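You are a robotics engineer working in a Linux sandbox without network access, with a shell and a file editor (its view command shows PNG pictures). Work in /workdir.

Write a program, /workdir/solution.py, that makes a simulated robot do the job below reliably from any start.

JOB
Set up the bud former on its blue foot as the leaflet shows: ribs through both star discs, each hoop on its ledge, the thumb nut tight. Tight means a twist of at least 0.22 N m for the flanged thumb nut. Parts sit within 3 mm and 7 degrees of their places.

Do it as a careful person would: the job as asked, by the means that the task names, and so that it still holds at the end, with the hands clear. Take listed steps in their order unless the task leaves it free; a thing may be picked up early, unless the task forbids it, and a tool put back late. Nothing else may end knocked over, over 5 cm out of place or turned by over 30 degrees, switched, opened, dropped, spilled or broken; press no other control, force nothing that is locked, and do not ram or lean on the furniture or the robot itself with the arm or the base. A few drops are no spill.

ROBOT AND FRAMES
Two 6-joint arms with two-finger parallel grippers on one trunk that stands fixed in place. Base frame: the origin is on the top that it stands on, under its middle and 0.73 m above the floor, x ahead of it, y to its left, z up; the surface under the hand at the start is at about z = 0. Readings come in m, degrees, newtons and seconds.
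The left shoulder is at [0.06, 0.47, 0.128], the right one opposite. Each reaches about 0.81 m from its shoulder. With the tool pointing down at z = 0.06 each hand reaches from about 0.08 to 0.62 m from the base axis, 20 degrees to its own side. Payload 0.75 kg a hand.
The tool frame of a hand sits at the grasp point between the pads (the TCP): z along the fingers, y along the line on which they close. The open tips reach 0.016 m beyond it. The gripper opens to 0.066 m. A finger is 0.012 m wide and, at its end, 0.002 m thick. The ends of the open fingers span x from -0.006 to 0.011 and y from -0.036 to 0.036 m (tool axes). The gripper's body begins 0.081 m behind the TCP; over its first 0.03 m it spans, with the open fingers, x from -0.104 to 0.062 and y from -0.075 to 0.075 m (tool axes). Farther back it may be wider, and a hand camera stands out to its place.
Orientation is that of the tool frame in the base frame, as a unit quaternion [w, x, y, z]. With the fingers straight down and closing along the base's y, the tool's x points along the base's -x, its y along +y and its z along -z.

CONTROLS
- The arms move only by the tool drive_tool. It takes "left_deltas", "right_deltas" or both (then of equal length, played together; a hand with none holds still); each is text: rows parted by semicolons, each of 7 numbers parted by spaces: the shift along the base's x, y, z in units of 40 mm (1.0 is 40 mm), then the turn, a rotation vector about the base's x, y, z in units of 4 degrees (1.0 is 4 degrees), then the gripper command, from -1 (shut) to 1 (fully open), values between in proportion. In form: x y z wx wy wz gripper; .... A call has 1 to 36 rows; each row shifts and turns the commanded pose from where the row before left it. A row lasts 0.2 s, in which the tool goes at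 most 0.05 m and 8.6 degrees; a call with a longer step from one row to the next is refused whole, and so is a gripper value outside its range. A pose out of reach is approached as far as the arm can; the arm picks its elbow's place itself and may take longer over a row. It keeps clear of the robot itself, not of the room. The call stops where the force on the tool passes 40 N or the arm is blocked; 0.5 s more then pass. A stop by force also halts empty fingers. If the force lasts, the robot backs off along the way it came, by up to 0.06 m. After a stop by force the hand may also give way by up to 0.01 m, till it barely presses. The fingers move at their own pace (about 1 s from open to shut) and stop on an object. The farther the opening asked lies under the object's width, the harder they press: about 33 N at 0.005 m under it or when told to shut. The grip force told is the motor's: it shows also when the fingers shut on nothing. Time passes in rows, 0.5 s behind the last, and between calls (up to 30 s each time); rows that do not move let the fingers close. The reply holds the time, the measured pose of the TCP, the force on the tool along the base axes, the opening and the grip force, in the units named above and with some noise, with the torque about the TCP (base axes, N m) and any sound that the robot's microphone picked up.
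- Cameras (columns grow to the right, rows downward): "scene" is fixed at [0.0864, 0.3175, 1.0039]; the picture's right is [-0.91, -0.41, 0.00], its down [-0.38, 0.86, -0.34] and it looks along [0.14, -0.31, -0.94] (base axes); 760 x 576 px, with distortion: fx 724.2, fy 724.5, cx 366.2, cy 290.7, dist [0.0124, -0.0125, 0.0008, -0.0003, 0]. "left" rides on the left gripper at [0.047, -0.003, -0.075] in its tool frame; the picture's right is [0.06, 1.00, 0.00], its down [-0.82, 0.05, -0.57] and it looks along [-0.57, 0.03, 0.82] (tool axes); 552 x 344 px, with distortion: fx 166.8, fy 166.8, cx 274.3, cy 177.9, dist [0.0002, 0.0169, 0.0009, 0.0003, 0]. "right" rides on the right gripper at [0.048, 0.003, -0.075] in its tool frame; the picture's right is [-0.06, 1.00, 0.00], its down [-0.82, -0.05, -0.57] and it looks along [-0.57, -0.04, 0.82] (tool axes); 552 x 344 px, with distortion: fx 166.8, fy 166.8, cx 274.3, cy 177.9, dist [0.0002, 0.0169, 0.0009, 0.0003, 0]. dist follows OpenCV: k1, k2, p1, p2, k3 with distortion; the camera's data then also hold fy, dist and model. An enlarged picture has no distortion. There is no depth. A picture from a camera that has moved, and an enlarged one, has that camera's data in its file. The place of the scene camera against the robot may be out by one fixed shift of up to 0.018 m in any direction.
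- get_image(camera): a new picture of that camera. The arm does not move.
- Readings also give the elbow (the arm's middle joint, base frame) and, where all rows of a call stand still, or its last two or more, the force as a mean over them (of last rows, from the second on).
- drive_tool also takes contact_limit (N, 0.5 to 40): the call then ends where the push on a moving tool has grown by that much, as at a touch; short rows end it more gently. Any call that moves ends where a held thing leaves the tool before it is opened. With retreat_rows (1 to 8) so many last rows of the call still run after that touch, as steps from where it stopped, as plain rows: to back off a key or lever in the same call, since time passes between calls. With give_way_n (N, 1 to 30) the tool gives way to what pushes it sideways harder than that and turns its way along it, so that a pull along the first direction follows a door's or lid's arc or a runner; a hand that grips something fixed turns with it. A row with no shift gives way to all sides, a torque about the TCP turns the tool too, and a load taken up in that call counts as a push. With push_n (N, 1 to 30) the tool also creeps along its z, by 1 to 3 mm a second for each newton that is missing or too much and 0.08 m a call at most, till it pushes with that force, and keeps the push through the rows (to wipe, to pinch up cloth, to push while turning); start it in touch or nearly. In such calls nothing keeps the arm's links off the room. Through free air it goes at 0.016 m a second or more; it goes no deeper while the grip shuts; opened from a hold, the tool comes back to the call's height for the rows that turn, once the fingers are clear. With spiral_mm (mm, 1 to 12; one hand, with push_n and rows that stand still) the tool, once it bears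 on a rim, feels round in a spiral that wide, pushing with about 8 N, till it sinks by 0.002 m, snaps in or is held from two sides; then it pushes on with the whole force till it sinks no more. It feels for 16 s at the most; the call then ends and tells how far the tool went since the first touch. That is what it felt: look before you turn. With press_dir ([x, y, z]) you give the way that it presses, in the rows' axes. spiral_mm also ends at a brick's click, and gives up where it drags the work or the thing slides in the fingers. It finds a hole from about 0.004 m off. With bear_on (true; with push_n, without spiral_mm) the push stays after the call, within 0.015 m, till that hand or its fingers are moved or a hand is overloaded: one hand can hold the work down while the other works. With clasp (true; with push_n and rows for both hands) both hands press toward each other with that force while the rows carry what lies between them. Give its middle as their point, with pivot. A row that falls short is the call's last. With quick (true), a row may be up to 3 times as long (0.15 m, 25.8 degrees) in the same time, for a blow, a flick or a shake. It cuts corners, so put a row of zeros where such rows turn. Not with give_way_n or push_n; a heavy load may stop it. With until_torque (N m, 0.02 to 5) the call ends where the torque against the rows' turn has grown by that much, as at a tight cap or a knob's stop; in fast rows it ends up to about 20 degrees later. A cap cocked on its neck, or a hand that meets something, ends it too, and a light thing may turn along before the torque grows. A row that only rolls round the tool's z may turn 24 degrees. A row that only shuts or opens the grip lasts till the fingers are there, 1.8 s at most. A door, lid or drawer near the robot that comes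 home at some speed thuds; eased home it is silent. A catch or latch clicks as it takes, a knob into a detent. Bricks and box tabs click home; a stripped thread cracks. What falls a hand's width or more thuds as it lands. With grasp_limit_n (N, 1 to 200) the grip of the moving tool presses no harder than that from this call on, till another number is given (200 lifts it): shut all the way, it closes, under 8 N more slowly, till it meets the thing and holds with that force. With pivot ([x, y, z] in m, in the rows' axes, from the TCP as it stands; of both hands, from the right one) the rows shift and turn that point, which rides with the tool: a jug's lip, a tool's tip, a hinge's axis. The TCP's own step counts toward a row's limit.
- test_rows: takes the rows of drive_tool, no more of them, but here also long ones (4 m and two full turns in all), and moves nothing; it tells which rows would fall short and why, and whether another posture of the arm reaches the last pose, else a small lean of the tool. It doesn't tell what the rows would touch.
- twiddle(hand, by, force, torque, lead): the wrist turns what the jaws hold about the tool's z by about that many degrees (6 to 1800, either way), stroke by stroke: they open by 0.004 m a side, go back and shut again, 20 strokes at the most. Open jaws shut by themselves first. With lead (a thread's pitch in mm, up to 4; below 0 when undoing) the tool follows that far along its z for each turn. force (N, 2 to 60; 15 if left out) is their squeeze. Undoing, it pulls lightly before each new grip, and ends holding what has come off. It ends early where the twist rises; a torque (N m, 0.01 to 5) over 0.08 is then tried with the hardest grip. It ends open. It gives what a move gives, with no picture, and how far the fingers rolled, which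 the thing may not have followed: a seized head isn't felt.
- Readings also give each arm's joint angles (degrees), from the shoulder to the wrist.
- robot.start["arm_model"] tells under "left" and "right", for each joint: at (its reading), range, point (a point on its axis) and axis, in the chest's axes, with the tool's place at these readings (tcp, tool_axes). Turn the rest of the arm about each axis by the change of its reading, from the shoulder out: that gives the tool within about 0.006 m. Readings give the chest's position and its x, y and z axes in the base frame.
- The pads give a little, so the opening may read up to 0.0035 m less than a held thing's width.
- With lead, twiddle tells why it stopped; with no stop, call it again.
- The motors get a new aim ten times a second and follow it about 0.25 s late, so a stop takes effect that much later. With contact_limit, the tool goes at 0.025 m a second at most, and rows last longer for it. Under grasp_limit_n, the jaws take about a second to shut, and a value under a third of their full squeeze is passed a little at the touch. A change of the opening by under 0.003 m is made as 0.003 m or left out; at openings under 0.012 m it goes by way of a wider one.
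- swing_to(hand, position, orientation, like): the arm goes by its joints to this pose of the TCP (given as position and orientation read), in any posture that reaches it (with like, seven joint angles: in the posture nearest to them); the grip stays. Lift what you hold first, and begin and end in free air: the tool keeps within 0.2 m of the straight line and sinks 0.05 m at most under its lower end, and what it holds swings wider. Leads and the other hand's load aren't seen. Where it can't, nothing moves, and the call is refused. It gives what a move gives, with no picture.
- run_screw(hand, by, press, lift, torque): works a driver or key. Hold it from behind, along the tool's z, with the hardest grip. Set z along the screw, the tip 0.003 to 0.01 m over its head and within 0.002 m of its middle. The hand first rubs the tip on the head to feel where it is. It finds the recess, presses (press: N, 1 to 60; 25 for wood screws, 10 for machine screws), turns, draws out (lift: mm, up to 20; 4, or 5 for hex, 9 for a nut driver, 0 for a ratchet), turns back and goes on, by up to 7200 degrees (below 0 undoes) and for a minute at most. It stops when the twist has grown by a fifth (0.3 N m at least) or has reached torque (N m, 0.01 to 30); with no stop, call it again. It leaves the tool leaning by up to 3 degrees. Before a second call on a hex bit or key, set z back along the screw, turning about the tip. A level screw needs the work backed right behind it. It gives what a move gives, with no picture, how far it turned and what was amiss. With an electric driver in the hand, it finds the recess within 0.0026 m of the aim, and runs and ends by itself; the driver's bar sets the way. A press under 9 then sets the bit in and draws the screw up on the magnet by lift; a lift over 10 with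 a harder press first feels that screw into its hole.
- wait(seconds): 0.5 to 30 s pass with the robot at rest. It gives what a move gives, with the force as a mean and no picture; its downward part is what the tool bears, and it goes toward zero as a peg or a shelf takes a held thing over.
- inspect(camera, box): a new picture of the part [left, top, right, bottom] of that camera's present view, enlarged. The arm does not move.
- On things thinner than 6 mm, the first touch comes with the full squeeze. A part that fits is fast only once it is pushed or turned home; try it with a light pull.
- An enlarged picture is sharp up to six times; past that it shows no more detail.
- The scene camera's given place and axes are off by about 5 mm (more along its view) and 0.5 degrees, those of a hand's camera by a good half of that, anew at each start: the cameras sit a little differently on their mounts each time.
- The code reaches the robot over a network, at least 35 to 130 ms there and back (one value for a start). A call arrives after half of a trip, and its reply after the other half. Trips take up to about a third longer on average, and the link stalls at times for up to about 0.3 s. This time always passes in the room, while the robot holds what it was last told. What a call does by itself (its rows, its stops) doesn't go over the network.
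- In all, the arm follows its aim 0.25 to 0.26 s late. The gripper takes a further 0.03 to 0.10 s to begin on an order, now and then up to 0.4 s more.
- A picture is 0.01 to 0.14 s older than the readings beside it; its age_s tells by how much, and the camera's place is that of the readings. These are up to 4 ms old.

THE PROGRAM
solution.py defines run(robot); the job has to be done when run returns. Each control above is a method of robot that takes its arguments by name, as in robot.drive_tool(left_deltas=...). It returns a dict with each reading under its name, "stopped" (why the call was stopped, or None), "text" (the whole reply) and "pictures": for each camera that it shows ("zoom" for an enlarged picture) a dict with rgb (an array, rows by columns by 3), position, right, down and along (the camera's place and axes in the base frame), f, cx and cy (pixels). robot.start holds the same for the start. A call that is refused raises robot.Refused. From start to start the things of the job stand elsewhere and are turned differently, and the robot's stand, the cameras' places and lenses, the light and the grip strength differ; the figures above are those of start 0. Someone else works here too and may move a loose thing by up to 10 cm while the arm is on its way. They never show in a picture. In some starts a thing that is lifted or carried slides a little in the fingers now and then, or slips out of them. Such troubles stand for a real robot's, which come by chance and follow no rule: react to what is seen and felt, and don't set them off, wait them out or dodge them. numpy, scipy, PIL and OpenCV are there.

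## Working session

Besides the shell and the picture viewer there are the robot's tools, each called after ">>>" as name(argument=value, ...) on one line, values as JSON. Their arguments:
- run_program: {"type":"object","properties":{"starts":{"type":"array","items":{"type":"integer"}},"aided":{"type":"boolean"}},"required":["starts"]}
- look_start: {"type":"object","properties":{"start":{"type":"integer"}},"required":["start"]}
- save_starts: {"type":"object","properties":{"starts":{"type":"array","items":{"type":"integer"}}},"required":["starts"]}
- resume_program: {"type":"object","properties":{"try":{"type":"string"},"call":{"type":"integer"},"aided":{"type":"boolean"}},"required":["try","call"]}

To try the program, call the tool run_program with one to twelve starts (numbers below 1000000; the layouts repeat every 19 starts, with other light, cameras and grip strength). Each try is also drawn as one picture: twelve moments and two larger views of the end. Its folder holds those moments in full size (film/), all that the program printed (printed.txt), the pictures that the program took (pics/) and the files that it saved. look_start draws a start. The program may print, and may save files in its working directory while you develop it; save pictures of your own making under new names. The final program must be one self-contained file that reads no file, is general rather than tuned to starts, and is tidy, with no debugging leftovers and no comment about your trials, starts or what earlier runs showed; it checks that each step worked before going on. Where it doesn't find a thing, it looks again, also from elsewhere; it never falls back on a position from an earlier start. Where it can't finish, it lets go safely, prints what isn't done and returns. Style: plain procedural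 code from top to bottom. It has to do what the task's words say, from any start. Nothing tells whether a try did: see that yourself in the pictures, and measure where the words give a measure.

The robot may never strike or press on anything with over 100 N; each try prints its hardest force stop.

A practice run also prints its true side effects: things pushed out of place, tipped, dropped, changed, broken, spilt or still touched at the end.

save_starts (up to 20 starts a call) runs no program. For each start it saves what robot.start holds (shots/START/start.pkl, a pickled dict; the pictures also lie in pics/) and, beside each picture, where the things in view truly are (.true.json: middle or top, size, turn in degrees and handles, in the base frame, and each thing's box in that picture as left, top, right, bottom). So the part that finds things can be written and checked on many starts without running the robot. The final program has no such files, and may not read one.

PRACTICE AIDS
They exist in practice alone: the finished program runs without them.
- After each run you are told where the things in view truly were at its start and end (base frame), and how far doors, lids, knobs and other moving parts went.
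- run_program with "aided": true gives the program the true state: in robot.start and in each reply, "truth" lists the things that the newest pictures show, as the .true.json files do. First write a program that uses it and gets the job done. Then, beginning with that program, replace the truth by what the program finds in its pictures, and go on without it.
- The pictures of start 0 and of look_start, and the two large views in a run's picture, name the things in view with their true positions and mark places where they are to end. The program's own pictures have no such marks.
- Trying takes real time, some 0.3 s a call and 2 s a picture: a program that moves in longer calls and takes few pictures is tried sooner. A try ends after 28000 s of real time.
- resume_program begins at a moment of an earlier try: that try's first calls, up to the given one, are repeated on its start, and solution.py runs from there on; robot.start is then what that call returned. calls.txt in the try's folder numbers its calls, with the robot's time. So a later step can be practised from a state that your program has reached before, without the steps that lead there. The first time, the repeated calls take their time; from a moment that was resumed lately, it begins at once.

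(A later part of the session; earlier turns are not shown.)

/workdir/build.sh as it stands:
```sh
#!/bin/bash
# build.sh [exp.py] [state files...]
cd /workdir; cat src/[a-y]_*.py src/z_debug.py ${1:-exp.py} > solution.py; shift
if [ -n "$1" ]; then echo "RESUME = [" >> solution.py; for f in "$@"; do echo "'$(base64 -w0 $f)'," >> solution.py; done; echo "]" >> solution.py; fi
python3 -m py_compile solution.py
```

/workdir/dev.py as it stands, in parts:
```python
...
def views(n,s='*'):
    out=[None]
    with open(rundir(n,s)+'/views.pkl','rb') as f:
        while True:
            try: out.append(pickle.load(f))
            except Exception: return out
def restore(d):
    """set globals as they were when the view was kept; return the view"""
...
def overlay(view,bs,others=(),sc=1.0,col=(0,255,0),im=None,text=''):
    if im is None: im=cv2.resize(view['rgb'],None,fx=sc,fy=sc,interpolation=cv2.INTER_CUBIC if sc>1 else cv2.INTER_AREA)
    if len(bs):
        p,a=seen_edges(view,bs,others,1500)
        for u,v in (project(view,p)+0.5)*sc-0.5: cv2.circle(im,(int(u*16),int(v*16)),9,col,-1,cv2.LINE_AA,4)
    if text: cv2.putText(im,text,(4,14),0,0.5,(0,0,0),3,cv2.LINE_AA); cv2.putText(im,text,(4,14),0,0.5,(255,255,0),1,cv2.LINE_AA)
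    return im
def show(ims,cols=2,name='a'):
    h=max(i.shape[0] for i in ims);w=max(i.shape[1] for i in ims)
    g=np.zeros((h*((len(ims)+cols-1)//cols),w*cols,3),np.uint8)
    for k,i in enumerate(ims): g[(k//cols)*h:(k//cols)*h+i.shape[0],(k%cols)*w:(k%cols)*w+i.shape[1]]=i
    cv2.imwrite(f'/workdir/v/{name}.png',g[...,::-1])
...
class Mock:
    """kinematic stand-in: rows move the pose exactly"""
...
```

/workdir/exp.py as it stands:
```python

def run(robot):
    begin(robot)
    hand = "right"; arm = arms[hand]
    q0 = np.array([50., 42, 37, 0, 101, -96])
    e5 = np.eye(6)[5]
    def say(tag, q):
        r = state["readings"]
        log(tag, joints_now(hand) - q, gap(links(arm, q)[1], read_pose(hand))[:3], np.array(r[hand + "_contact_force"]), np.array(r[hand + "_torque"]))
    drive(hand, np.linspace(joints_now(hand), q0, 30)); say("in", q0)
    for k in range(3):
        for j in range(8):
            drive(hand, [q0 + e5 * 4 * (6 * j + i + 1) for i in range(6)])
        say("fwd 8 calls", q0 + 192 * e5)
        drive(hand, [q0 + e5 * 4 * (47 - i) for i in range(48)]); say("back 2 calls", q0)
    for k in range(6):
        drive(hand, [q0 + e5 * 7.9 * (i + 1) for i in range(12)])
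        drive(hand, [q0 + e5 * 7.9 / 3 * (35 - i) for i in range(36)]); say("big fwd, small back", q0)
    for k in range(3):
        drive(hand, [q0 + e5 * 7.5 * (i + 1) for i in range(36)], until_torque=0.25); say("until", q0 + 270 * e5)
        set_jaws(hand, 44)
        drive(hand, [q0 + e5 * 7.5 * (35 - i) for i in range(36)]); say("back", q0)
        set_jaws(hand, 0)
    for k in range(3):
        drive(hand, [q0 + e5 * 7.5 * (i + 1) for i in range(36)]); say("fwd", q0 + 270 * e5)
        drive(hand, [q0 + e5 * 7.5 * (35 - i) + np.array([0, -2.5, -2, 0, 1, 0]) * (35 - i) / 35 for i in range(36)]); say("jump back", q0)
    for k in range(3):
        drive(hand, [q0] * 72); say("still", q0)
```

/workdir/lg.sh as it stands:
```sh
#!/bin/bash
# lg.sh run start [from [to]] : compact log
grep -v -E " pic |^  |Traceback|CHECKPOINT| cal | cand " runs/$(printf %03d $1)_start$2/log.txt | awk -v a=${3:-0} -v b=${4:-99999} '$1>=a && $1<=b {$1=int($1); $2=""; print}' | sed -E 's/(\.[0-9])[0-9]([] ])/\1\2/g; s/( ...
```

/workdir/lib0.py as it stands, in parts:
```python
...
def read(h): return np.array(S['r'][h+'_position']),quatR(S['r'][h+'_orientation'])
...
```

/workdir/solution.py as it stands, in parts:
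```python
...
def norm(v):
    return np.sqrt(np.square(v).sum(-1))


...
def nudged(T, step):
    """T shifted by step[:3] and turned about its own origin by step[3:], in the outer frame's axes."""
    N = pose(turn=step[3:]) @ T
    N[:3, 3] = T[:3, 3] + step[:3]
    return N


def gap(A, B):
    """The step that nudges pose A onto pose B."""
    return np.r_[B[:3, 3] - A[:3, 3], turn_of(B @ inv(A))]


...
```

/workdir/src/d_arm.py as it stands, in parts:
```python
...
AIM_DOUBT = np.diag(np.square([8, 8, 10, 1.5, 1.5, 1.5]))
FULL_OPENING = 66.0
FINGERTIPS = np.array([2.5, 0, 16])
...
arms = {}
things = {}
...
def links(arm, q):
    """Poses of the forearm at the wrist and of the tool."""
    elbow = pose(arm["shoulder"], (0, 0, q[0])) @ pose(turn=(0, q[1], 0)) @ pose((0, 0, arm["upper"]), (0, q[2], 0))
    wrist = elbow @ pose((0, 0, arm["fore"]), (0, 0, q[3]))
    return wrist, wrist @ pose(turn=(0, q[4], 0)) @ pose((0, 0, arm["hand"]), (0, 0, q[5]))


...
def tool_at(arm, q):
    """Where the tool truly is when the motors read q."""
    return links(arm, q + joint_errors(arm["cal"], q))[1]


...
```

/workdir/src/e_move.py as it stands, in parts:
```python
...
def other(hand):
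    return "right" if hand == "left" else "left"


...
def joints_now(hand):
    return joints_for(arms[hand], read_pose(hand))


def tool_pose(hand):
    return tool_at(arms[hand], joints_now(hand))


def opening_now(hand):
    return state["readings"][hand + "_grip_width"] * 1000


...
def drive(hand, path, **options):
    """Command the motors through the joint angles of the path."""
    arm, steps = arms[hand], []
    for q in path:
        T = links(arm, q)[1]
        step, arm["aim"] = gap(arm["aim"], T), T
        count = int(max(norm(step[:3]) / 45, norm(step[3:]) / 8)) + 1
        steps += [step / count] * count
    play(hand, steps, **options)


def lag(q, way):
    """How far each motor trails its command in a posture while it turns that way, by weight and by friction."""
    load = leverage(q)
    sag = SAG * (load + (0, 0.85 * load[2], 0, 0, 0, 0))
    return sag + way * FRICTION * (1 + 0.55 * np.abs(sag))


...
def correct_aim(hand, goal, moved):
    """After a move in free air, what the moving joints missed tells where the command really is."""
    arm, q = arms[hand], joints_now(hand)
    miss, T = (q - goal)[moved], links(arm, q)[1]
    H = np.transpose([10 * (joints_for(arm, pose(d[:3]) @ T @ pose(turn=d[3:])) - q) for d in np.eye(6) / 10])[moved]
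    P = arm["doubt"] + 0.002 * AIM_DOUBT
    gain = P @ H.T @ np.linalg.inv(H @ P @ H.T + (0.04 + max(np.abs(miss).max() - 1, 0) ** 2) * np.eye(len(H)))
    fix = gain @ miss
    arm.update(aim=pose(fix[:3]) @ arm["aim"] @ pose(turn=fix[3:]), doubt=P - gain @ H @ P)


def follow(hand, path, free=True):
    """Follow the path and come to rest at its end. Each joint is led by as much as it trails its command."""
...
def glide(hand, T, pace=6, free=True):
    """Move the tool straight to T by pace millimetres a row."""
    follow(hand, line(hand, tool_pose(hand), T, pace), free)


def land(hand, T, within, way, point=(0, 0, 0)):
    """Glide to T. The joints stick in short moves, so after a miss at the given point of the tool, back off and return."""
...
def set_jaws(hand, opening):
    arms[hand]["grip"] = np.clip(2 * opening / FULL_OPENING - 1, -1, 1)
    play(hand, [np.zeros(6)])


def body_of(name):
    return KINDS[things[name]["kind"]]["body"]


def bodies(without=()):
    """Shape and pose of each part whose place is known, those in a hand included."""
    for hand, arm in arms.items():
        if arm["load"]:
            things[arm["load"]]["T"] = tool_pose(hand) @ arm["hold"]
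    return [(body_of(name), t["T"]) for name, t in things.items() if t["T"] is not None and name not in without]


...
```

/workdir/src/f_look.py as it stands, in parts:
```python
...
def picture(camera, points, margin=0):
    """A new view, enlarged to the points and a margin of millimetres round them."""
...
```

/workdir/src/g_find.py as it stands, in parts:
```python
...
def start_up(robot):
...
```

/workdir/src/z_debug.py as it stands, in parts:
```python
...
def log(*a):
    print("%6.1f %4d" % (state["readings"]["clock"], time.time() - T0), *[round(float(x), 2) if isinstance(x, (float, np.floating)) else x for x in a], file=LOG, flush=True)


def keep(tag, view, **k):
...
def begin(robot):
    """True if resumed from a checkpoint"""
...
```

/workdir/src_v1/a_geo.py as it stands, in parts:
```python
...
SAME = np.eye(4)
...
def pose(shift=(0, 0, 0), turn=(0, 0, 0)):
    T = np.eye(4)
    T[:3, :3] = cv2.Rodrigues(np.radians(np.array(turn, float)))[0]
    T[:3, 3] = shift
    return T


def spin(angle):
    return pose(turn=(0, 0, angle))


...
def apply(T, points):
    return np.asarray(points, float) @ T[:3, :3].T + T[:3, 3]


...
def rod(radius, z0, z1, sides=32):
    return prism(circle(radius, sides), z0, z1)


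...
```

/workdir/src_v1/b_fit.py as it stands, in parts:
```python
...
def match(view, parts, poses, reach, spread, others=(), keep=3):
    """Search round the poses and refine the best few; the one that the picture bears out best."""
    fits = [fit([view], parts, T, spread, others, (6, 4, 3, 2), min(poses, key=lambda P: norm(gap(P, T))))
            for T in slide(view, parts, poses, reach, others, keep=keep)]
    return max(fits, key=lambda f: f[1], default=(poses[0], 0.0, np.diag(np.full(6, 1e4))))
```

>>> run_program(starts=[0])

```text
start 0: the program ran to its end; ended at 300 s after 70 calls; force stops 0; side effects: none; picture: runs/023_start0/film.png
truly, at the start (base frame, m): plywood rib middle [0.228, 0.115, 0.082], turned -93.0 degrees; plywood rib middle [0.264, 0.113, 0.082], turned -93.0 degrees; plywood rib middle [0.3, 0.112, 0.082], turned -93.0 degrees; plywood rib middle [0.336, 0.11, 0.082], turned -93.0 degrees; plywood rib middle [0.372, 0.108, 0.082], turned -93.0 degrees; plywood rib middle [0.408, 0.107, 0.082], turned -93.0 degrees; plywood rib middle [0.444, 0.105, 0.082], turned -93.0 degrees; plywood rib middle [0.48, 0.103, 0.082], turned -93.0 degrees; short sleeve middle [0.127, 0.013, 0.018], turned 45.0 degrees; wide star disc middle [0.259, 0.253, 0.028], turned -162.0 degrees; long sleeve middle [0.144, 0.294, 0.026], turned -108.0 degrees; narrow star disc middle [0.454, 0.316, 0.028], turned -162.0 degrees; large former hoop middle [0.192, -0.232, 0.03], turned 176.0 degrees; middle former hoop middle [0.35, -0.244, 0.03], turned 176.0 degrees; small former hoop middle [0.192, -0.232, 0.03], turned 176.0 degrees; flanged thumb nut middle [0.458, 0.016, 0.01], turned 96.0 degrees
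truly, at the end (base frame, m): plywood rib middle [0.228, 0.115, 0.082], turned -93.0 degrees; plywood rib middle [0.264, 0.113, 0.082], turned -93.0 degrees; plywood rib middle [0.3, 0.112, 0.082], turned -93.0 degrees; plywood rib middle [0.336, 0.11, 0.082], turned -93.0 degrees; plywood rib middle [0.372, 0.108, 0.082], turned -93.0 degrees; plywood rib middle [0.408, 0.107, 0.082], turned -93.0 degrees; plywood rib middle [0.444, 0.105, 0.082], turned -93.0 degrees; plywood rib middle [0.48, 0.103, 0.082], turned -93.0 degrees; short sleeve middle [0.127, 0.013, 0.018], turned 45.0 degrees; wide star disc middle [0.259, 0.253, 0.028], turned -162.0 degrees; long sleeve middle [0.144, 0.294, 0.026], turned -108.0 degrees; narrow star disc middle [0.454, 0.316, 0.028], turned -162.0 degrees; large former hoop middle [0.192, -0.232, 0.03], turned 176.0 degrees; middle former hoop middle [0.35, -0.244, 0.03], turned 176.0 degrees; small former hoop middle [0.192, -0.232, 0.03], turned 176.0 degrees; flanged thumb nut middle [0.458, 0.016, 0.01], turned 96.0 degrees
```

```bash
cd /workdir && grep -v TEXT runs/023_start0/log.txt | sed -E 's/ +/ /g'
```

```text
 0.0 0 leaflet [521.58 36.94 4.9 ] 0.83
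 7.4 5 in [-0.27 2.37 -5.1 0.97 4.63 0.3 ] [-0.95 0.23 5.45] [-4.3 -4.4 -1.1] [-0.15 0.25 0.02]
 21.9 19 fwd 8 calls [ 0.12 1.72 -0.81 -0.85 0.63 -0.24] [ 2.85 0.53 -10.85] [10.7 12.4 4.7] [-0.21 0.21 0. ]
 32.8 26 back 2 calls [-0.44 2.54 -5.12 0.86 4.43 0.33] [ 1.05 -0.17 4.05] [1. 0.3 2.9] [-0.1 0.18 -0.02]
 47.4 41 fwd 8 calls [ 0.27 1.82 -1.17 -0.99 0.97 -0.13] [ 2.15 0.93 -9.85] [-2.6 -2.8 -6.5] [ 0.22 -0.28 0.03]
 58.3 52 back 2 calls [-0.53 2.57 -5.28 0.92 4.7 0.15] [ 1.15 -0.97 4.55] [2.8 2.3 3.4] [-0.2 0.2 -0.04]
 73.0 66 fwd 8 calls [ 0.12 1.61 -0.5 -0.77 0.58 -0.23] [ 2.15 0.13 -11.45] [-2. -2.1 -7.2] [ 0.33 -0.16 0.06]
 83.8 78 back 2 calls [-0.45 2.39 -5.12 0.75 4.54 0.07] [ 1.05 -0.97 5.35] [-7. -8.6 -3. ] [ 0.08 -0.21 -0.04]
 94.6 88 big fwd, small back [-0.49 2.2 -4.16 0.81 3.92 0.4 ] [ 0.95 -1.27 2.15] [2.5 1.5 3.2] [-0.11 0.1 -0.01]
 105.5 98 big fwd, small back [-0.52 2.27 -4.93 0.86 4.51 0.4 ] [ 0.85 -1.47 5.45] [-10.4 -12.9 -6.6] [ 0.1 -0.17 -0.02]
 116.3 109 big fwd, small back [-0.56 2.31 -4.43 0.82 4.07 0.66] [ 1.55 -1.47 2.55] [ -9.3 -11.3 -7.1] [ 0.14 -0.07 -0.01]
 127.2 117 big fwd, small back [-0.48 2.4 -4.99 0.71 4.49 0.87] [ 1.25 -1.27 4.55] [-11.5 -13. -6.3] [ 0.06 -0.17 -0.06]
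 138.0 126 big fwd, small back [-0.56 2.53 -5.23 0.88 4.81 0.72] [ 1.15 -1.67 4.75] [-1.4 -1.1 1.2] [-0.14 0.19 -0.01]
 148.9 135 big fwd, small back [-0.51 2.49 -4.86 0.82 4.32 0.75] [ 1.45 -0.87 3.15] [-7.9 -8.9 -5.5] [ 0.19 -0.07 -0.03]
 156.8 142 until [ 0.42 2.11 -4.57 -0.97 4.09 0.39] [-0.45 0.13 5.05] [-10.4 -12.2 -5.7] [ 0.11 -0.19 0.02]
 165.6 150 back [-0.55 2.68 -5.68 0.71 4.91 0.91] [ 2.05 -1.27 5.65] [-5.8 -7.5 -1.5] [-0.09 0.16 -0.01]
 174.9 157 until [ 0.28 2.04 -4.06 -0.93 3.75 0.26] [ 0.35 -0.67 3.05] [ -8.8 -10.1 -5.4] [ 0.07 -0.21 0.05]
 183.9 163 back [-0.49 2.56 -5.39 0.67 4.84 1.07] [ 1.35 -1.47 5.25] [-6.2 -7.1 -1.8] [-0.07 0.2 0.01]
 193.2 171 until [ 0.32 2.07 -4.4 -1.19 4.05 0.33] [ 0.65 -1.17 4.55] [-12.6 -15.3 -9.2] [ 0.28 -0.17 0.03]
 202.4 178 back [-0.52 2.33 -5.07 0.83 4.69 1.07] [ 0.85 -1.77 5.65] [-13.7 -15.2 -8.8] [ 0.2 -0.26 -0.04]
 211.7 186 fwd [ 0.38 1.94 -4.24 -0.97 3.93 0.55] [-0.45 -0.47 4.85] [-0.3 0.7 3.1] [-0.25 0.07 0.01]
 220.3 195 jump back [-0.52 2.32 -5.09 0.81 4.46 0.95] [ 1.45 -1.17 5.75] [-12.5 -14.6 -8.4] [ 0.26 -0.2 0. ]
 228.3 200 fwd [ 0.39 2.87 -5.71 -1.19 4.56 0.66] [1.65 1.13 4.15] [-1.3 -1.4 1.6] [-0.17 0.17 0.06]
 237.0 209 jump back [-0.43 3.24 -6.73 0.83 5.44 0.85] [1.85 0.63 6.05] [-13.9 -15.9 -8.7] [ 0.21 -0.26 -0.06]
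 244.8 214 fwd [ 0.33 2.6 -5.51 -0.97 4.53 0.29] [1.05 0.63 5.45] [-11.9 -14.4 -7.8] [ 0.03 -0.17 0. ]
 253.5 222 jump back [-0.42 3.37 -7.01 0.83 5.6 1.19] [1.95 0.93 6.35] [-13. -16.1 -8.8] [ 0.29 -0.13 -0.02]
 269.1 234 still [-0.38 3.53 -6.69 0.78 5.21 0.74] [2.35 1.73 3.25] [-0.1 -0.3 1.5] [-0.09 0.09 -0.04]
 284.8 248 still [-0.35 3.71 -6.82 0.73 5.27 0.86] [2.55 2.03 2.35] [-0.3 0. -0.3] [-0.02 0.02 -0.05]
 300.4 260 still [-0.36 3.71 -6.73 0.73 5.18 0.86] [2.65 2.13 1.85] [-1.5 -0.8 -0.2] [-0.06 -0.01 -0.04]
```

```bash
cd /workdir && python3 - <<'E'
import re
p='/workdir/src/e_move.py'; s=open(p).read()
s=s.replace('''        T = links(arm, q)[1]
        step, arm["aim"] = gap(arm["aim"], T), T
        count = int(max(norm(step[:3]) / 45, norm(step[3:]) / 8)) + 1
        steps += [step / count] * count
''','''        T = links(arm, q)[1]
        whole = gap(arm["aim"], T)
        for left in range(int(max(norm(whole[:3]) / 45, norm(whole[3:]) / 8)) + 1, 0, -1):
            steps.append(np.round(gap(arm["aim"], T) / left / ROW_GRAIN) * ROW_GRAIN)
            arm["aim"] = nudged(arm["aim"], steps[-1])
''')
s=s.replace('''"""Command the motors through the joint angles of the path."""''','''"""Command the motors through the joint angles of the path, in steps as fine as the rows can be."""''')
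s=s.replace("0.002 * AIM_DOUBT","0.001 * AIM_DOUBT")
open(p,'w').write(s)
p='/workdir/src/d_arm.py'; s=open(p).read()
s=s.replace("FULL_OPENING = 66.0","ROW_GRAIN = np.array([0.1, 0.1, 0.1, 0.01, 0.01, 0.01])\nFULL_OPENING = 66.0")
open(p,'w').write(s)
E
cp runs/020_start9/solution.py /tmp/s20.py; python3 - <<'E'
s=open('/tmp/s20.py').read()
a=s.index('def look_nut'); b=s.index('RESUME = [')
e='\n\n'+s[a:b]
e=e.replace("count = 36 if N[2, 3] > 157.5 else 144","count = 36 if N[2, 3] > 157 else 108").replace('state["readings"]["text"][:1500]','').replace("range(12)","range(14)")
e=e.replace('''if not l.startswith(("left_", "right_", "chest", "clock"))''','''if not l.startswith(("left", "right", "chest", "clock"))''')
open('/workdir/exp.py','w').write(e)
E
./build.sh exp.py runs/018_start1/state_102.pkl runs/018_start9/state_109.pkl && python3 dry.py runs/018_start9/state_109.pkl
```

```text
(no output)
```

>>> resume_program(try="018_start9", call=109)

```text
start 9: the program ran to its end; ended at 488 s after 90 calls; force stops 0; side effects: none; picture: runs/024_start9/film.png
truly, at the start (base frame, m): plywood rib middle [0.164, 0.12, 0.082], turned -95.0 degrees; plywood rib middle [0.199, 0.117, 0.082], turned -95.0 degrees; plywood rib middle [0.235, 0.114, 0.082], turned -95.0 degrees; plywood rib middle [0.271, 0.111, 0.082], turned -95.0 degrees; plywood rib middle [0.307, 0.107, 0.082], turned -95.0 degrees; plywood rib middle [0.343, 0.104, 0.082], turned -95.0 degrees; plywood rib middle [0.379, 0.101, 0.082], turned -95.0 degrees; plywood rib middle [0.415, 0.098, 0.082], turned -95.0 degrees; short sleeve middle [0.476, 0.32, 0.018], turned -88.0 degrees; wide star disc middle [0.271, 0.234, 0.028], turned -176.0 degrees; long sleeve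 middle [0.24, 0.331, 0.026], turned 54.0 degrees; narrow star disc middle [0.475, 0.247, 0.028], turned -176.0 degrees; large former hoop middle [0.196, -0.208, 0.03], turned 171.0 degrees; middle former hoop middle [0.352, -0.233, 0.03], turned 171.0 degrees; small former hoop middle [0.196, -0.208, 0.03], turned 171.0 degrees; flanged thumb nut middle [0.508, -0.112, 0.01], turned -137.0 degrees
truly, at the end (base frame, m): plywood rib middle [0.164, 0.12, 0.082], turned -95.0 degrees; plywood rib middle [0.199, 0.117, 0.082], turned -95.0 degrees; plywood rib middle [0.235, 0.114, 0.082], turned -95.0 degrees; plywood rib middle [0.271, 0.111, 0.082], turned -95.0 degrees; plywood rib middle [0.307, 0.107, 0.082], turned -95.0 degrees; plywood rib middle [0.343, 0.104, 0.082], turned -95.0 degrees; plywood rib middle [0.379, 0.101, 0.082], turned -95.0 degrees; plywood rib middle [0.415, 0.098, 0.082], turned -95.0 degrees; short sleeve middle [0.476, 0.32, 0.018], turned -88.0 degrees; wide star disc middle [0.271, 0.234, 0.028], turned -176.0 degrees; long sleeve middle [0.24, 0.331, 0.026], turned 54.0 degrees; narrow star disc middle [0.475, 0.247, 0.028], turned -176.0 degrees; large former hoop middle [0.196, -0.208, 0.03], turned 171.0 degrees; middle former hoop middle [0.352, -0.233, 0.03], turned 171.0 degrees; small former hoop middle [0.196, -0.208, 0.03], turned 171.0 degrees; flanged thumb nut middle [0.365, -0.025, 0.166], turned 178.0 degrees
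```

```bash
cd /workdir && grep -v -E " pic |TEXT" runs/024_start9/log.txt | cut -c1-170 | sed -E 's/ +/ /g' | awk '{ $2=""; print}' | head -90
```

```text
264.8  lean 0.0
267.2  NUT own 0.92 [ 0.09 0.77 164.75 -0.09 -0.1 -1.55]
270.9  at [ 0.86 -1.06 -0.13 -0.18 -0.02 -0.08]
280.5  start [-0.14 -0.26 -1.42 -0.13 0.2 0.09] 0.05 [ 55.13 54.1 20.61 -0.67 105.18 -135.5 ]
281.7  shut [-0.85 0.23 -1.33 -0.11 -0.02 -0.02] 28.7 0.03
289.5  turned 134.38 28.7 -0.06 [ 0.44 -0.28 -1. ] [-4. -4.8 -0.9]
289.5  NUT turned 0.86 [ -0.81 0.5 161.82 0.21 -0.19 0.69]
300.5  start [ 0.45 -0.37 2.41 0.13 -0.23 -0.02] -0.04 [ 55.13 53.98 21.03 -0.67 104.89 -135.5 ]
301.7  shut [-0.84 0.83 4.92 0.59 -0.19 0.21] 28.7 0.04
309.5  turned 134.13 28.7 -0.02 [0.04 0.42 5.14] [-13.3 -18.8 -8.8]
309.5  NUT turned 0.84 [ -1.21 0.33 160.75 0.09 -0.12 1.85]
320.5  start [ 0.03 -1.18 3.14 0.14 -0.23 0.09] -0.03 [ 55.13 53.86 21.44 -0.67 104.61 -135.5 ]
321.5  shut [-1.06 0.72 3.25 0.59 -0.19 0.2 ] 28.7 0.02
329.3  turned 134.11 28.7 -0.03 [-0.07 -0.09 3.27] [-14. -18.7 -9.1]
329.3  NUT turned 0.89 [ -1.2 0.4 159.85 0.23 -0.19 -1.25]
340.3  start [ 0.33 -1.08 5.78 0.37 -0.33 -0.02] -0.05 [ 55.13 53.74 21.83 -0.67 104.32 -135.5 ]
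341.6  shut [-0.28 0.6 5.57 0.86 -0.63 -0.03] 28.7 -0.0
349.4  turned 134.05 28.7 -0.03 [0.03 0.71 5.71] [ -8.9 -12.1 -3.8]
349.4  NUT turned 0.85 [ -1.08 -0.1 158.74 0.15 -0.19 16.64]
360.4  start [-0.77 -0.28 3.92 0.24 -0.11 -0.03] 0.03 [ 55.13 53.63 22.23 -0.67 104.04 -135.5 ]
361.6  shut [-1.07 0.61 3.92 0.48 -0.2 -0.03] 28.7 0.02
369.4  turned 134.11 28.7 -0.04 [ 0.01 -0.1 4.14] [12.5 18.8 14.2]
369.4  NUT turned 0.87 [ -1.15 -0.02 157.83 0.2 -0.2 -2.3 ]
380.4  start [ 0.01 -0.89 3.15 0.25 -0.22 -0.26] -0.02 [ 55.13 53.52 22.61 -0.67 103.77 -135.5 ]
381.6  shut [-0.79 0.5 2.85 0.59 -0.19 -0.04] 28.7 0.0
389.4  turned 134.29 28.7 -0.07 [ 0.01 -0. 2.97] [-2.8 -3.1 0.2]
389.4  NUT turned 0.84 [ -1.24 0.09 156.96 0.32 -0.16 -2. ]
400.4  start [-0.68 -0.89 5.69 0.35 -0.1 -0.26] 0.01 [ 55.13 53.42 22.98 -0.67 103.5 -135.5 ]
401.6  shut [-1.18 0.31 5.79 0.49 -0.31 -0.15] 28.7 -0.04
409.4  turned 134.3 28.7 -0.03 [-0.1 -0.1 5.51] [-11.3 -14.3 -5.2]
409.4  NUT turned 0.87 [ -1.27 0.04 156.01 0.22 -0.17 1.51]
420.5  start [ 0.1 -0.8 1.02 0.12 -0. 0.07] 0.0 [ 55.13 53.32 23.35 -0.67 103.23 -135.5 ]
421.5  shut [-0.2 0.69 1.01 0.38 -0.32 0.18] 28.7 0.04
429.3  turned 134.02 28.7 -0.05 [-0.29 0.6 1.45] [ 5. 7.8 -1.3]
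429.3  NUT turned 0.85 [ -1.3 1.15 155.33 0.48 -0.34 14.19]
440.3  start [ 0.2 -0.2 0.55 0.13 -0.11 -0.05] 0.02 [ 55.13 53.22 23.71 -0.67 102.96 -135.5 ]
441.3  shut [ 0.1 0.69 -1.25 0.14 -0.23 0.06] 28.7 0.0
449.4  STOP the right hand was stopped: stopped in row 26 (right hand): the torque grew by the amount asked; the commanded pose is now the measured one [ 55.13 52.8
449.4  NUT stop 0.84 [ -1.38 1.18 155.12 0.41 -0.06 4.75]
449.4  CHECKPOINT snug 166
451.1  more 1 0.01 -0.12 28.7 []
452.3  more 2 0.16 -0.37 28.7 []
453.5  more 3 0.78 -0.37 28.7 []
454.7  more 4 2.01 -0.34 28.7 []
455.9  more 5 2.79 -0.31 29.0 []
457.1  more 6 3.94 -0.39 29.0 []
458.2  more 7 4.95 -0.37 29.0 []
459.4  more 8 5.81 -0.34 29.0 []
460.6  more 9 7.07 -0.37 29.3 []
461.9  more 10 7.81 -0.36 29.3 []
463.1  more 11 9.24 -0.33 29.3 []
464.2  more 12 10.08 -0.35 29.3 []
465.4  more 13 11.01 -0.31 29.3 []
466.6  more 14 12.98 -0.06 28.7 []
467.8  more 15 13.63 -0.11 28.7 []
469.0  more 16 14.97 -0.16 28.4 []
470.2  more 17 15.85 -0.12 28.4 []
471.4  more 18 16.48 -0.15 28.4 []
472.6  more 19 17.91 -0.12 28.4 []
473.8  more 20 18.82 -0.17 28.4 []
475.1  more 21 20.0 -0.11 28.1 []
476.2  more 22 20.89 -0.13 28.1 []
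477.4  more 23 21.79 -0.12 28.1 []
478.6  more 24 22.64 -0.11 27.8 []
479.8  more 25 23.42 -0.14 27.8 []
481.0  more 26 24.69 -0.17 27.8 []
482.2  more 27 25.27 -0.14 27.8 []
483.4  more 28 26.58 -0.17 27.8 []
484.6  more 29 27.48 -0.24 27.8 []
484.6  NUT tight 0.91 [ -5.94 5.12 154.9 -0.13 -0.06 -0.97]
487.4  NUT free 0.92 [ -5.95 4.89 154.74 -0.08 -0.13 -2.13]
```

```bash
cd /workdir && python3 - <<'E'
from dev import *
m=Mock(9); start_up(m)
V=views(24,9); ims=[]
for i in (3,9,len(V)-3,len(V)-2,len(V)-1):
    v=restore(V[i]); F=things['foot']['T']
    T,s,_=match(v,[(body_of('foot'),SAME)],[F@spin(a) for a in range(-20,21,4)],60,(8,8,3,1,1,10),[(body_of('nut'),V[i]['info']['T'])])
    print(i,s,gap(F,T))
    ims.append(overlay(v,[(body_of('foot'),F)]))
show(ims[1:],2)
E
```

```text
leaflet [599.31 -87.8    1.87] 0.83
3 0.8028169014084507 [ 0.82 -2.82 -1.89  0.09 -0.17 17.01]
9 0.8163265306122449 [ 1.14 -2.78 -0.    0.15 -0.25 12.08]
10 0.7959183673469388 [ 1.19 -4.4  -0.    0.18 -0.31 16.98]
11 0.8148148148148148 [-2.75 -1.64 -0.    0.06 -0.09 12.71]
12 0.9024390243902439 [-3.76  4.67 -0.   -0.17 -0.28 11.5 ]
```

View /workdir/v/a.png

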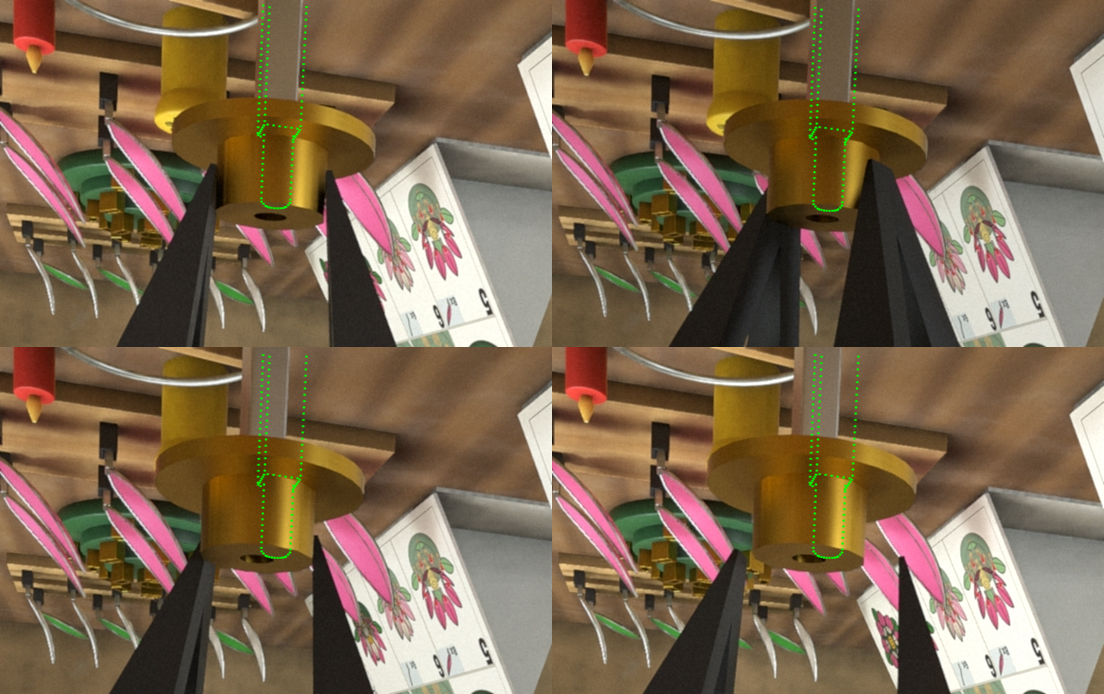

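View /workdir/runs/024_start9/film.png

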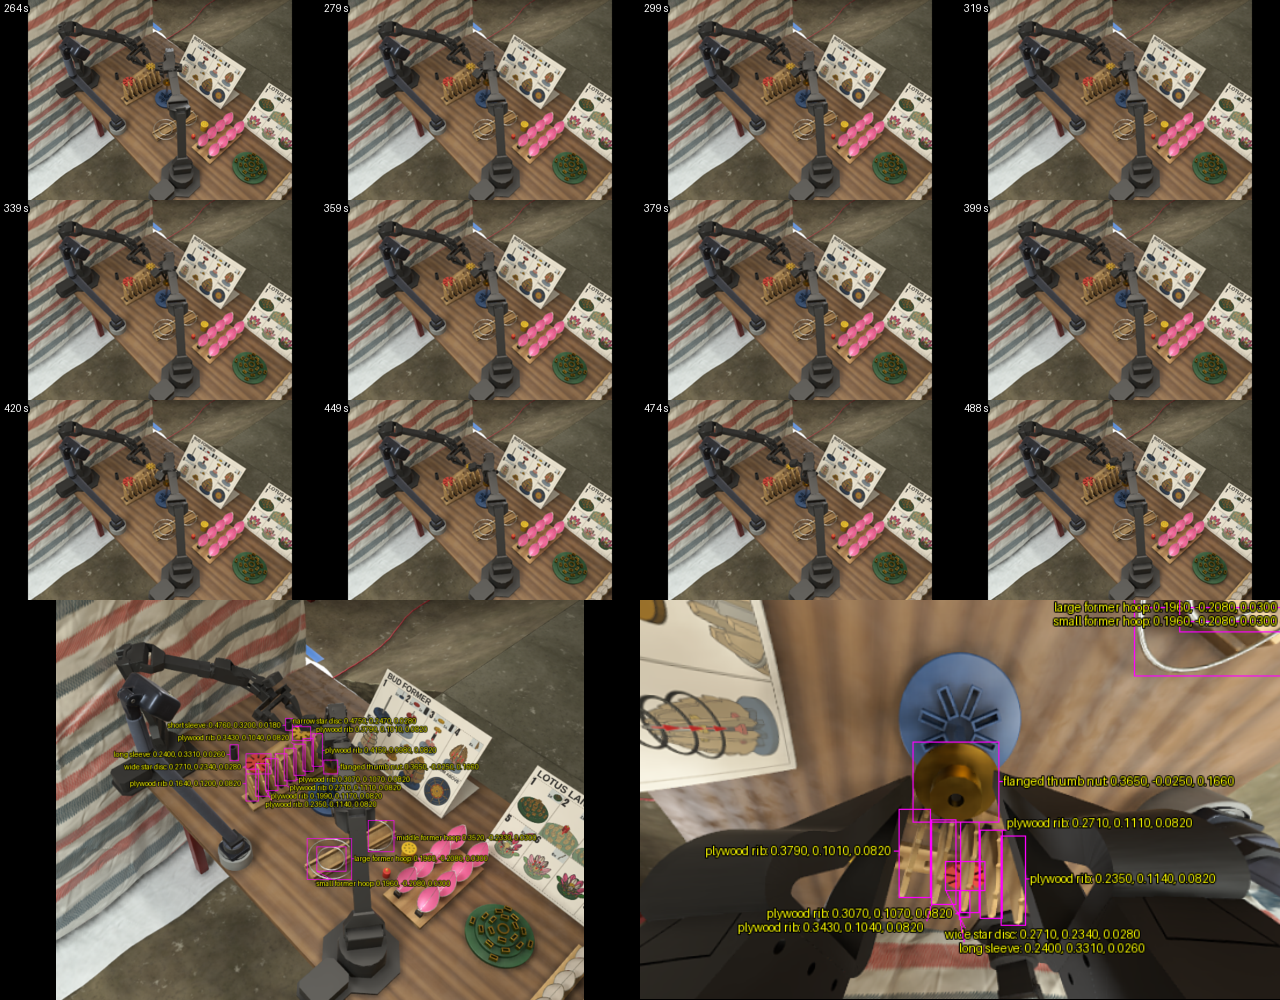

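```bash
cd /workdir && python3 - <<'E'
s=open('/workdir/exp.py').read()
a=s.index('def run(robot)')
s=s[:a]+'''def foot_now(eye):
    F = things["foot"]["T"]
    view = picture(eye, apply(F, rod(76, 0, 30)), 5)
    T, share, _ = match(view, [(body_of("foot"), SAME)], [F @ spin(a) for a in range(-20, 9, 2)], 30, (4, 4, 2, 0.5, 0.5, 4), bodies(["foot"]))
    keep("foot", view, name="foot", T=T, share=share)
    return share, gap(F, T)


def run(robot):
    try:
        begin(robot)
        F, N = things["foot"]["T"], things["nut"]["T"]
        hand = "right"; arm = arms[hand]; eye = other(hand)
        log("foot", *foot_now(eye))
        for rep in range(3):
            q = joints_now(hand)
            log("grip at", gap(F, tool_pose(hand))[:3])
            for k in range(1, 7):
                p = q + lag(q, np.eye(6)[5]) + (0, 0, 0, 0, 0, 1.5 * k)
                drive(hand, [p] * 5)
                log("more", k, joints_now(hand)[5] - q[5], twist_now(hand), opening_now(hand), *(foot_now(eye) if k % 2 == 0 else ()))
            follow(hand, [joints_now(hand)] * 2, False)
            set_jaws(hand, 44)
            N = look_nut(eye, "free")
            P = tool_at(arm, nut_grip(hand, pose(F[:3, 3] + 153 * Z), q[5] - 30))
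            glide(hand, P @ pose(turn=(0, 0, 10)) @ pose((0, 0, -8)), 3)
            land(hand, P, 1.5, -Z)
            set_jaws(hand, 0)
        set_jaws(hand, 44)
    except Exception:
        log(traceback.format_exc()); print(traceback.format_exc()[-150:])
'''
open('/workdir/exp.py','w').write(s)
E
./build.sh exp.py runs/024_start9/state_166.pkl && python3 dry.py runs/024_start9/state_166.pkl
```

```text
(no output)
```

>>> resume_program(try="024_start9", call=166)

```text
start 9: the program ran to its end; ended at 556 s after 67 calls; force stops 0; side effects: none; picture: runs/025_start9/film.png
truly, at the start (base frame, m): plywood rib middle [0.164, 0.12, 0.082], turned -95.0 degrees; plywood rib middle [0.199, 0.117, 0.082], turned -95.0 degrees; plywood rib middle [0.235, 0.114, 0.082], turned -95.0 degrees; plywood rib middle [0.271, 0.111, 0.082], turned -95.0 degrees; plywood rib middle [0.307, 0.107, 0.082], turned -95.0 degrees; plywood rib middle [0.343, 0.104, 0.082], turned -95.0 degrees; plywood rib middle [0.379, 0.101, 0.082], turned -95.0 degrees; plywood rib middle [0.415, 0.098, 0.082], turned -95.0 degrees; short sleeve middle [0.476, 0.32, 0.018], turned -88.0 degrees; wide star disc middle [0.271, 0.234, 0.028], turned -176.0 degrees; long sleeve middle [0.24, 0.331, 0.026], turned 54.0 degrees; narrow star disc middle [0.475, 0.247, 0.028], turned -176.0 degrees; large former hoop middle [0.196, -0.208, 0.03], turned 171.0 degrees; middle former hoop middle [0.352, -0.233, 0.03], turned 171.0 degrees; small former hoop middle [0.196, -0.208, 0.03], turned 171.0 degrees; flanged thumb nut middle [0.508, -0.112, 0.01], turned -137.0 degrees
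truly, at the end (base frame, m): plywood rib middle [0.164, 0.12, 0.082], turned -95.0 degrees; plywood rib middle [0.199, 0.117, 0.082], turned -95.0 degrees; plywood rib middle [0.235, 0.114, 0.082], turned -95.0 degrees; plywood rib middle [0.271, 0.111, 0.082], turned -95.0 degrees; plywood rib middle [0.307, 0.107, 0.082], turned -95.0 degrees; plywood rib middle [0.343, 0.104, 0.082], turned -95.0 degrees; plywood rib middle [0.379, 0.101, 0.082], turned -95.0 degrees; plywood rib middle [0.415, 0.098, 0.082], turned -95.0 degrees; short sleeve middle [0.476, 0.32, 0.018], turned -88.0 degrees; wide star disc middle [0.271, 0.234, 0.028], turned -176.0 degrees; long sleeve middle [0.24, 0.331, 0.026], turned 54.0 degrees; narrow star disc middle [0.475, 0.247, 0.028], turned -176.0 degrees; large former hoop middle [0.196, -0.208, 0.03], turned 171.0 degrees; middle former hoop middle [0.352, -0.233, 0.03], turned 171.0 degrees; small former hoop middle [0.196, -0.208, 0.03], turned 171.0 degrees; flanged thumb nut middle [0.37, -0.032, 0.166], turned -178.0 degrees
```

```bash
cd /workdir && grep -v -E " pic |TEXT" runs/025_start9/log.txt | cut -c1-170 | sed -E 's/ +/ /g' | awk '{ $2=""; print}' | head -90
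```

```text
449.4  foot 0.8 [-1.18 0.72 -1.1 0.27 -0.04 0.32]
449.4  grip at [ 0.28 1.16 178.8 ]
451.7  more 1 0.03 -0.2 28.7
453.3  more 2 0.92 -0.39 28.7 0.79 [-1.07 0.44 -1.26 0.23 -0.09 0.25]
455.4  more 3 2.54 -0.32 28.7
457.0  more 4 4.01 -0.35 29.0 0.8 [-1.15 0.67 -1.03 0.31 -0.02 0.27]
459.1  more 5 5.28 -0.34 29.0
460.7  more 6 7.22 -0.39 29.3 0.78 [-1.16 0.74 -1.03 0.29 -0.06 0.2 ]
463.6  NUT free 0.89 [ -1.51 1.41 155.22 0.44 -0.11 6.17]
469.5  land [ -2.79 0.99 -13.79] [ 1.14 -0.6 0.35]
474.1  land [-0.95 0.13 -3.59] [ 0.41 -0.12 0.12]
478.5  land [-1.54 0.62 -8.49] [ 0.71 -0.41 0.23]
483.0  land [-1.06 -0.25 -6.49] [ 0.82 -0.43 0.23]
487.0  land [ -1.5 1.13 -12.49] [ 1.03 -0.58 0.01]
491.6  land [-1.14 0.18 -4.79] [ 0.39 -0.24 0. ]
492.6  grip at [ -1.14 0.84 182.19]
494.2  more 1 1.2 -0.18 29.0
495.8  more 2 1.51 -0.3 29.0 0.84 [-0.66 -0.68 -0.87 0.27 0. -1.44]
497.9  more 3 3.41 -0.26 29.3
499.5  more 4 5.06 -0.24 29.3 0.83 [-0.65 -0.72 -0.92 0.26 -0.01 -1.47]
501.7  more 5 6.69 -0.29 29.3
503.3  more 6 8.14 -0.24 29.6 0.84 [-0.61 -0.83 -0.96 0.28 -0.02 -1.48]
506.2  NUT free 0.84 [ -1. -0.35 155.21 0.25 0.13 2.03]
512.2  land [-2.48 -0.61 -0.21] [0.31 0.48 0.19]
516.4  land [-1.61 -0.86 -8.11] [1.02 0.06 0.21]
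520.9  land [-1.9 -0.92 -4.11] [0.54 0.38 0.09]
524.9  land [-1.55 -0.64 -0.5 ] [0.21 0.24 0.08]
529.4  land [-2.48 -0.61 -8.01] [0.91 0.06 0.09]
533.0  land [-0.54 -1.67 0.21] [ 0.34 -0.09 0.2 ]
534.2  grip at [ -0.95 -0.66 175.99]
535.8  more 1 0.46 -0.42 29.3
537.5  more 2 1.97 -0.37 29.3 0.84 [-0.68 -0.69 -0.88 0.32 0. -1.42]
539.6  more 3 3.45 -0.36 29.3
541.2  more 4 5.07 -0.31 29.3 0.85 [-0.71 -0.65 -0.87 0.31 0. -1.46]
543.3  more 5 6.68 -0.31 29.6
544.9  more 6 8.05 -0.26 29.6 0.86 [-0.37 -2.13 -2.13 0.05 -0.09 -1.48]
547.9  NUT free 0.83 [ -1.05 0.09 155.45 0.06 0.06 1.72]
553.5  land [ 0.64 -0.71 0.42] [-0.16 -0.27 0.02]
```

```bash
cd /workdir; ./lg.sh 17 0 | sed -n '/PLAN rib/,$p' | grep -v -E "land|see |shut" | cut -c1-150 | head -100
```

```text
465 PLAN rib 6 left 4.0 6 lean 30.0 drop 0 0.0
484 hold 0.9 [-0.0 0.1 0.3 -0.2 -0.4 0.1] 5.1
494 observer 144.82
500 hold 0.8 [-0.3 -1.0 0.5 -0.2 -3.0 -0.7] 5.1
500 foot 0.8 [-1.0 -0.0 0.1 -0.0 0.0 0.1]
500 wide disc 0.0 [0. 0. 0. -0.0 -0. -4.]
500 narrow disc 0.9 [0.0 0.0 0.0 -0.0 -0.0 0.0]
500 W ready own [43.9 -2.3 18.3 -0.4 -2.9 0.6] obs [34.8 -2.2 18.3 -0.6 0.6 0.9] 0.7 0.86
509 BIG MISS [0.1 -3.1 6.3 -0.1 -3.1 -1.5] clock: 509.2 | left_position: [0.3761, -0.0246, 0.1651] | left_orientation: [0.207, -0.103, 0.973, 0.021] |
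513 BIG MISS [-0.2 -1.8 4.1 0.8 -2.3 -1.4] clock: 513.4 | left_position: [0.3756, -0.0262, 0.1646] | left_orientation: [0.214, -0.104, 0.971, 0.023] |
522 hold 0.9 [-1.4 -0.1 -0.6 -0.5 0.3 -0.0] 5.1
522 W disc0 own [13.0 -2.9 24.6 -0.2 4.3 0.2] obs [7.4 -3.7 26.6 0.0 6.2 -0.1] 0.6 0.82
522 reached 14.9 19.44
530 hold 0.8 [-0.0 0.3 0.1 0.3 -1.3 0.1] 5.1
530 W disc1 own [2.9 -1.7 16.9 -0.4 2.4 -0.0] obs [-2.0 -2.2 18.6 -0.2 4. -0.6] 0.7 0.89
530 reached 4.0 6.65
533 hold 0.8 [-0.1 -0.1 -0. -0.0 -1.2 0.1] 5.1
533 W in own [5.9 -0.7 13.4 0.1 -1.4 0.0] obs [-1.2 -1.0 14.5 0.4 0.9 -0.1] 0.7 0.88
537 hop 0 0.0 0.0 [1.7 -1.4 8.5]
540 hold 0.9 [-0.0 0.8 -0.0 0.3 -1.9 0.3] 5.1
540 W home own [5.6 -2.3 -0.2 -0.3 -1.9 -0.4] obs [-0.0 -1.3 1.3 -0.3 -0.2 -0.1] 0.7 0.85
547 SET rib 6 0.9 [-0.5 -0.5 -1.9 0.6 -0.8 -0.7]
547 PLAN rib 3 left 2.9 6 lean 20.0 drop 0 45.0
572 hold 0.9 [-1.8 -0.6 -0.4 0.1 4.9 0.0] 4.8
586 observer 56.85
592 hold 0.8 [0.0 1.1 1.8 0.0 -4.0 -0.1] 4.8
592 foot 0.6 [-0.1 0.1 0.3 0.0 -0.2 -0.0]
592 wide disc 0.8 [0.3 0.3 -0.4 -0.1 0.0 -0.9]
592 narrow disc 0.7 [0.2 0.1 -0.4 -0.0 0.1 -3.6]
592 W ready own [29.0 -2. 15.0 -0.0 4.1 0.2] obs [28.6 -0.4 16.8 0.3 4.7 0.9] 0.7 0.92
606 hold 0.9 [-0.2 0.2 0.1 -0.1 -0.1 -0.0] 4.8
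606 W disc0 own [12.3 -1.5 16.9 -0.2 4.2 0.1] obs [10. -0.8 18.8 -0.4 5.6 0.5] 0.8 0.91
606 reached 14.1 18.53
622 hold 0.9 [0.2 0.2 -0.5 -0.0 0.4 -0.0] 4.8
622 W disc1 own [0.9 -1.9 16.6 0.0 3.6 -0.1] obs [-0.5 0.2 17.6 0.5 4.6 0.5] 0.7 0.83
622 reached 2.4 6.29
625 hold 0.9 [0.1 -0.5 0.2 -0.0 0.0 -0.0] 4.8
625 W in own [0.9 -1.5 16.4 -0.1 0.0 0.4] obs [-0.2 0.8 17.1 0.1 1.1 1.3] 0.7 0.91
628 hop 0 0.0 0.0 [0.5 -1.1 9.8]
628 W hop own [0.5 -1.1 9.8 -0.2 0.1 -0.2] obs [-0.9 0.5 10.7 -0.0 1.3 0.8] 0.8 0.81
631 hold 0.8 [-0.3 0.3 -0.4 -0.3 -0.1 -0.5] 4.8
634 hop 1 0.0 0.2 [0.9 -1.0 8.8]
636 hold 0.8 [-1.1 0.0 -0.8 0.1 2.8 -0.0] 4.8
636 W home own [5.2 -1.0 2.2 0.0 -2.9 -0.1] obs [-0.4 -0.6 2.5 0.2 1.0 0.1] 0.8 0.85
644 SET rib 3 0.9 [-0.3 0.5 0.0 -0.1 0.3 -1.2]
644 PLAN rib 4 left 2.5 6 lean 20.0 drop 0 90.0
674 hold 0.9 [-0.3 -0.2 0.3 -0.1 1.2 0.1] 4.8
687 observer 156.32
694 hold 0.8 [-1.8 0.4 0.3 0.1 2.9 -0.0] 4.8
694 foot 0.7 [-0.1 0.1 0.3 -0.1 0.3 0.1]
694 wide disc 0.9 [-0.3 0.1 -0.1 -0.0 -0.0 -0.7]
694 narrow disc 0.8 [-0.1 0.0 0.0 -0.0 -0.0 -1.0]
694 W ready own [36.9 -0.5 17.5 -0.3 -2.9 -0.4] obs [37.6 -0.9 16.7 -1.1 -3.6 -0.0] 0.7 0.92
704 hold 0.8 [-0.2 0.0 -0. -0.1 0.8 0.1] 4.8
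704 W disc0 own [15.5 -0.1 15.5 -0.1 3.0 -0.1] obs [15.0 -2.0 15.7 -0.4 3.4 -0.2] 0.7 0.92
704 reached 16.8 20.05
712 hold 0.8 [0.2 -0.0 -0.0 -0.2 -0.7 -0.0] 4.8
712 W disc1 own [0.3 0.1 16.7 -0.2 4.8 -0.1] obs [-0.5 1.6 16.5 0.6 5.0 -0.2] 0.7 0.89
712 reached 2.3 7.43
715 hold 0.8 [-0.1 -0.0 0.2 0.4 0.8 0.1] 4.8
715 W in own [4. 0.7 17.0 0.2 -0.8 -0.2] obs [3.1 0.1 17.0 -0.3 -0.6 0.1] 0.7 0.87
719 hop 0 0.0 0.0 [1.5 0.5 5.8]
721 hold 0.8 [0.2 0.1 -0.0 0.2 -0.5 0.3] 4.8
721 W home own [1.0 0.5 0.6 -0.0 0.6 -0.5] obs [-0.2 1.7 1.0 0.6 1.0 0.2] 0.7 0.93
729 SET rib 4 0.9 [0.4 0.2 0.0 0.0 -0.4 1.0]
```

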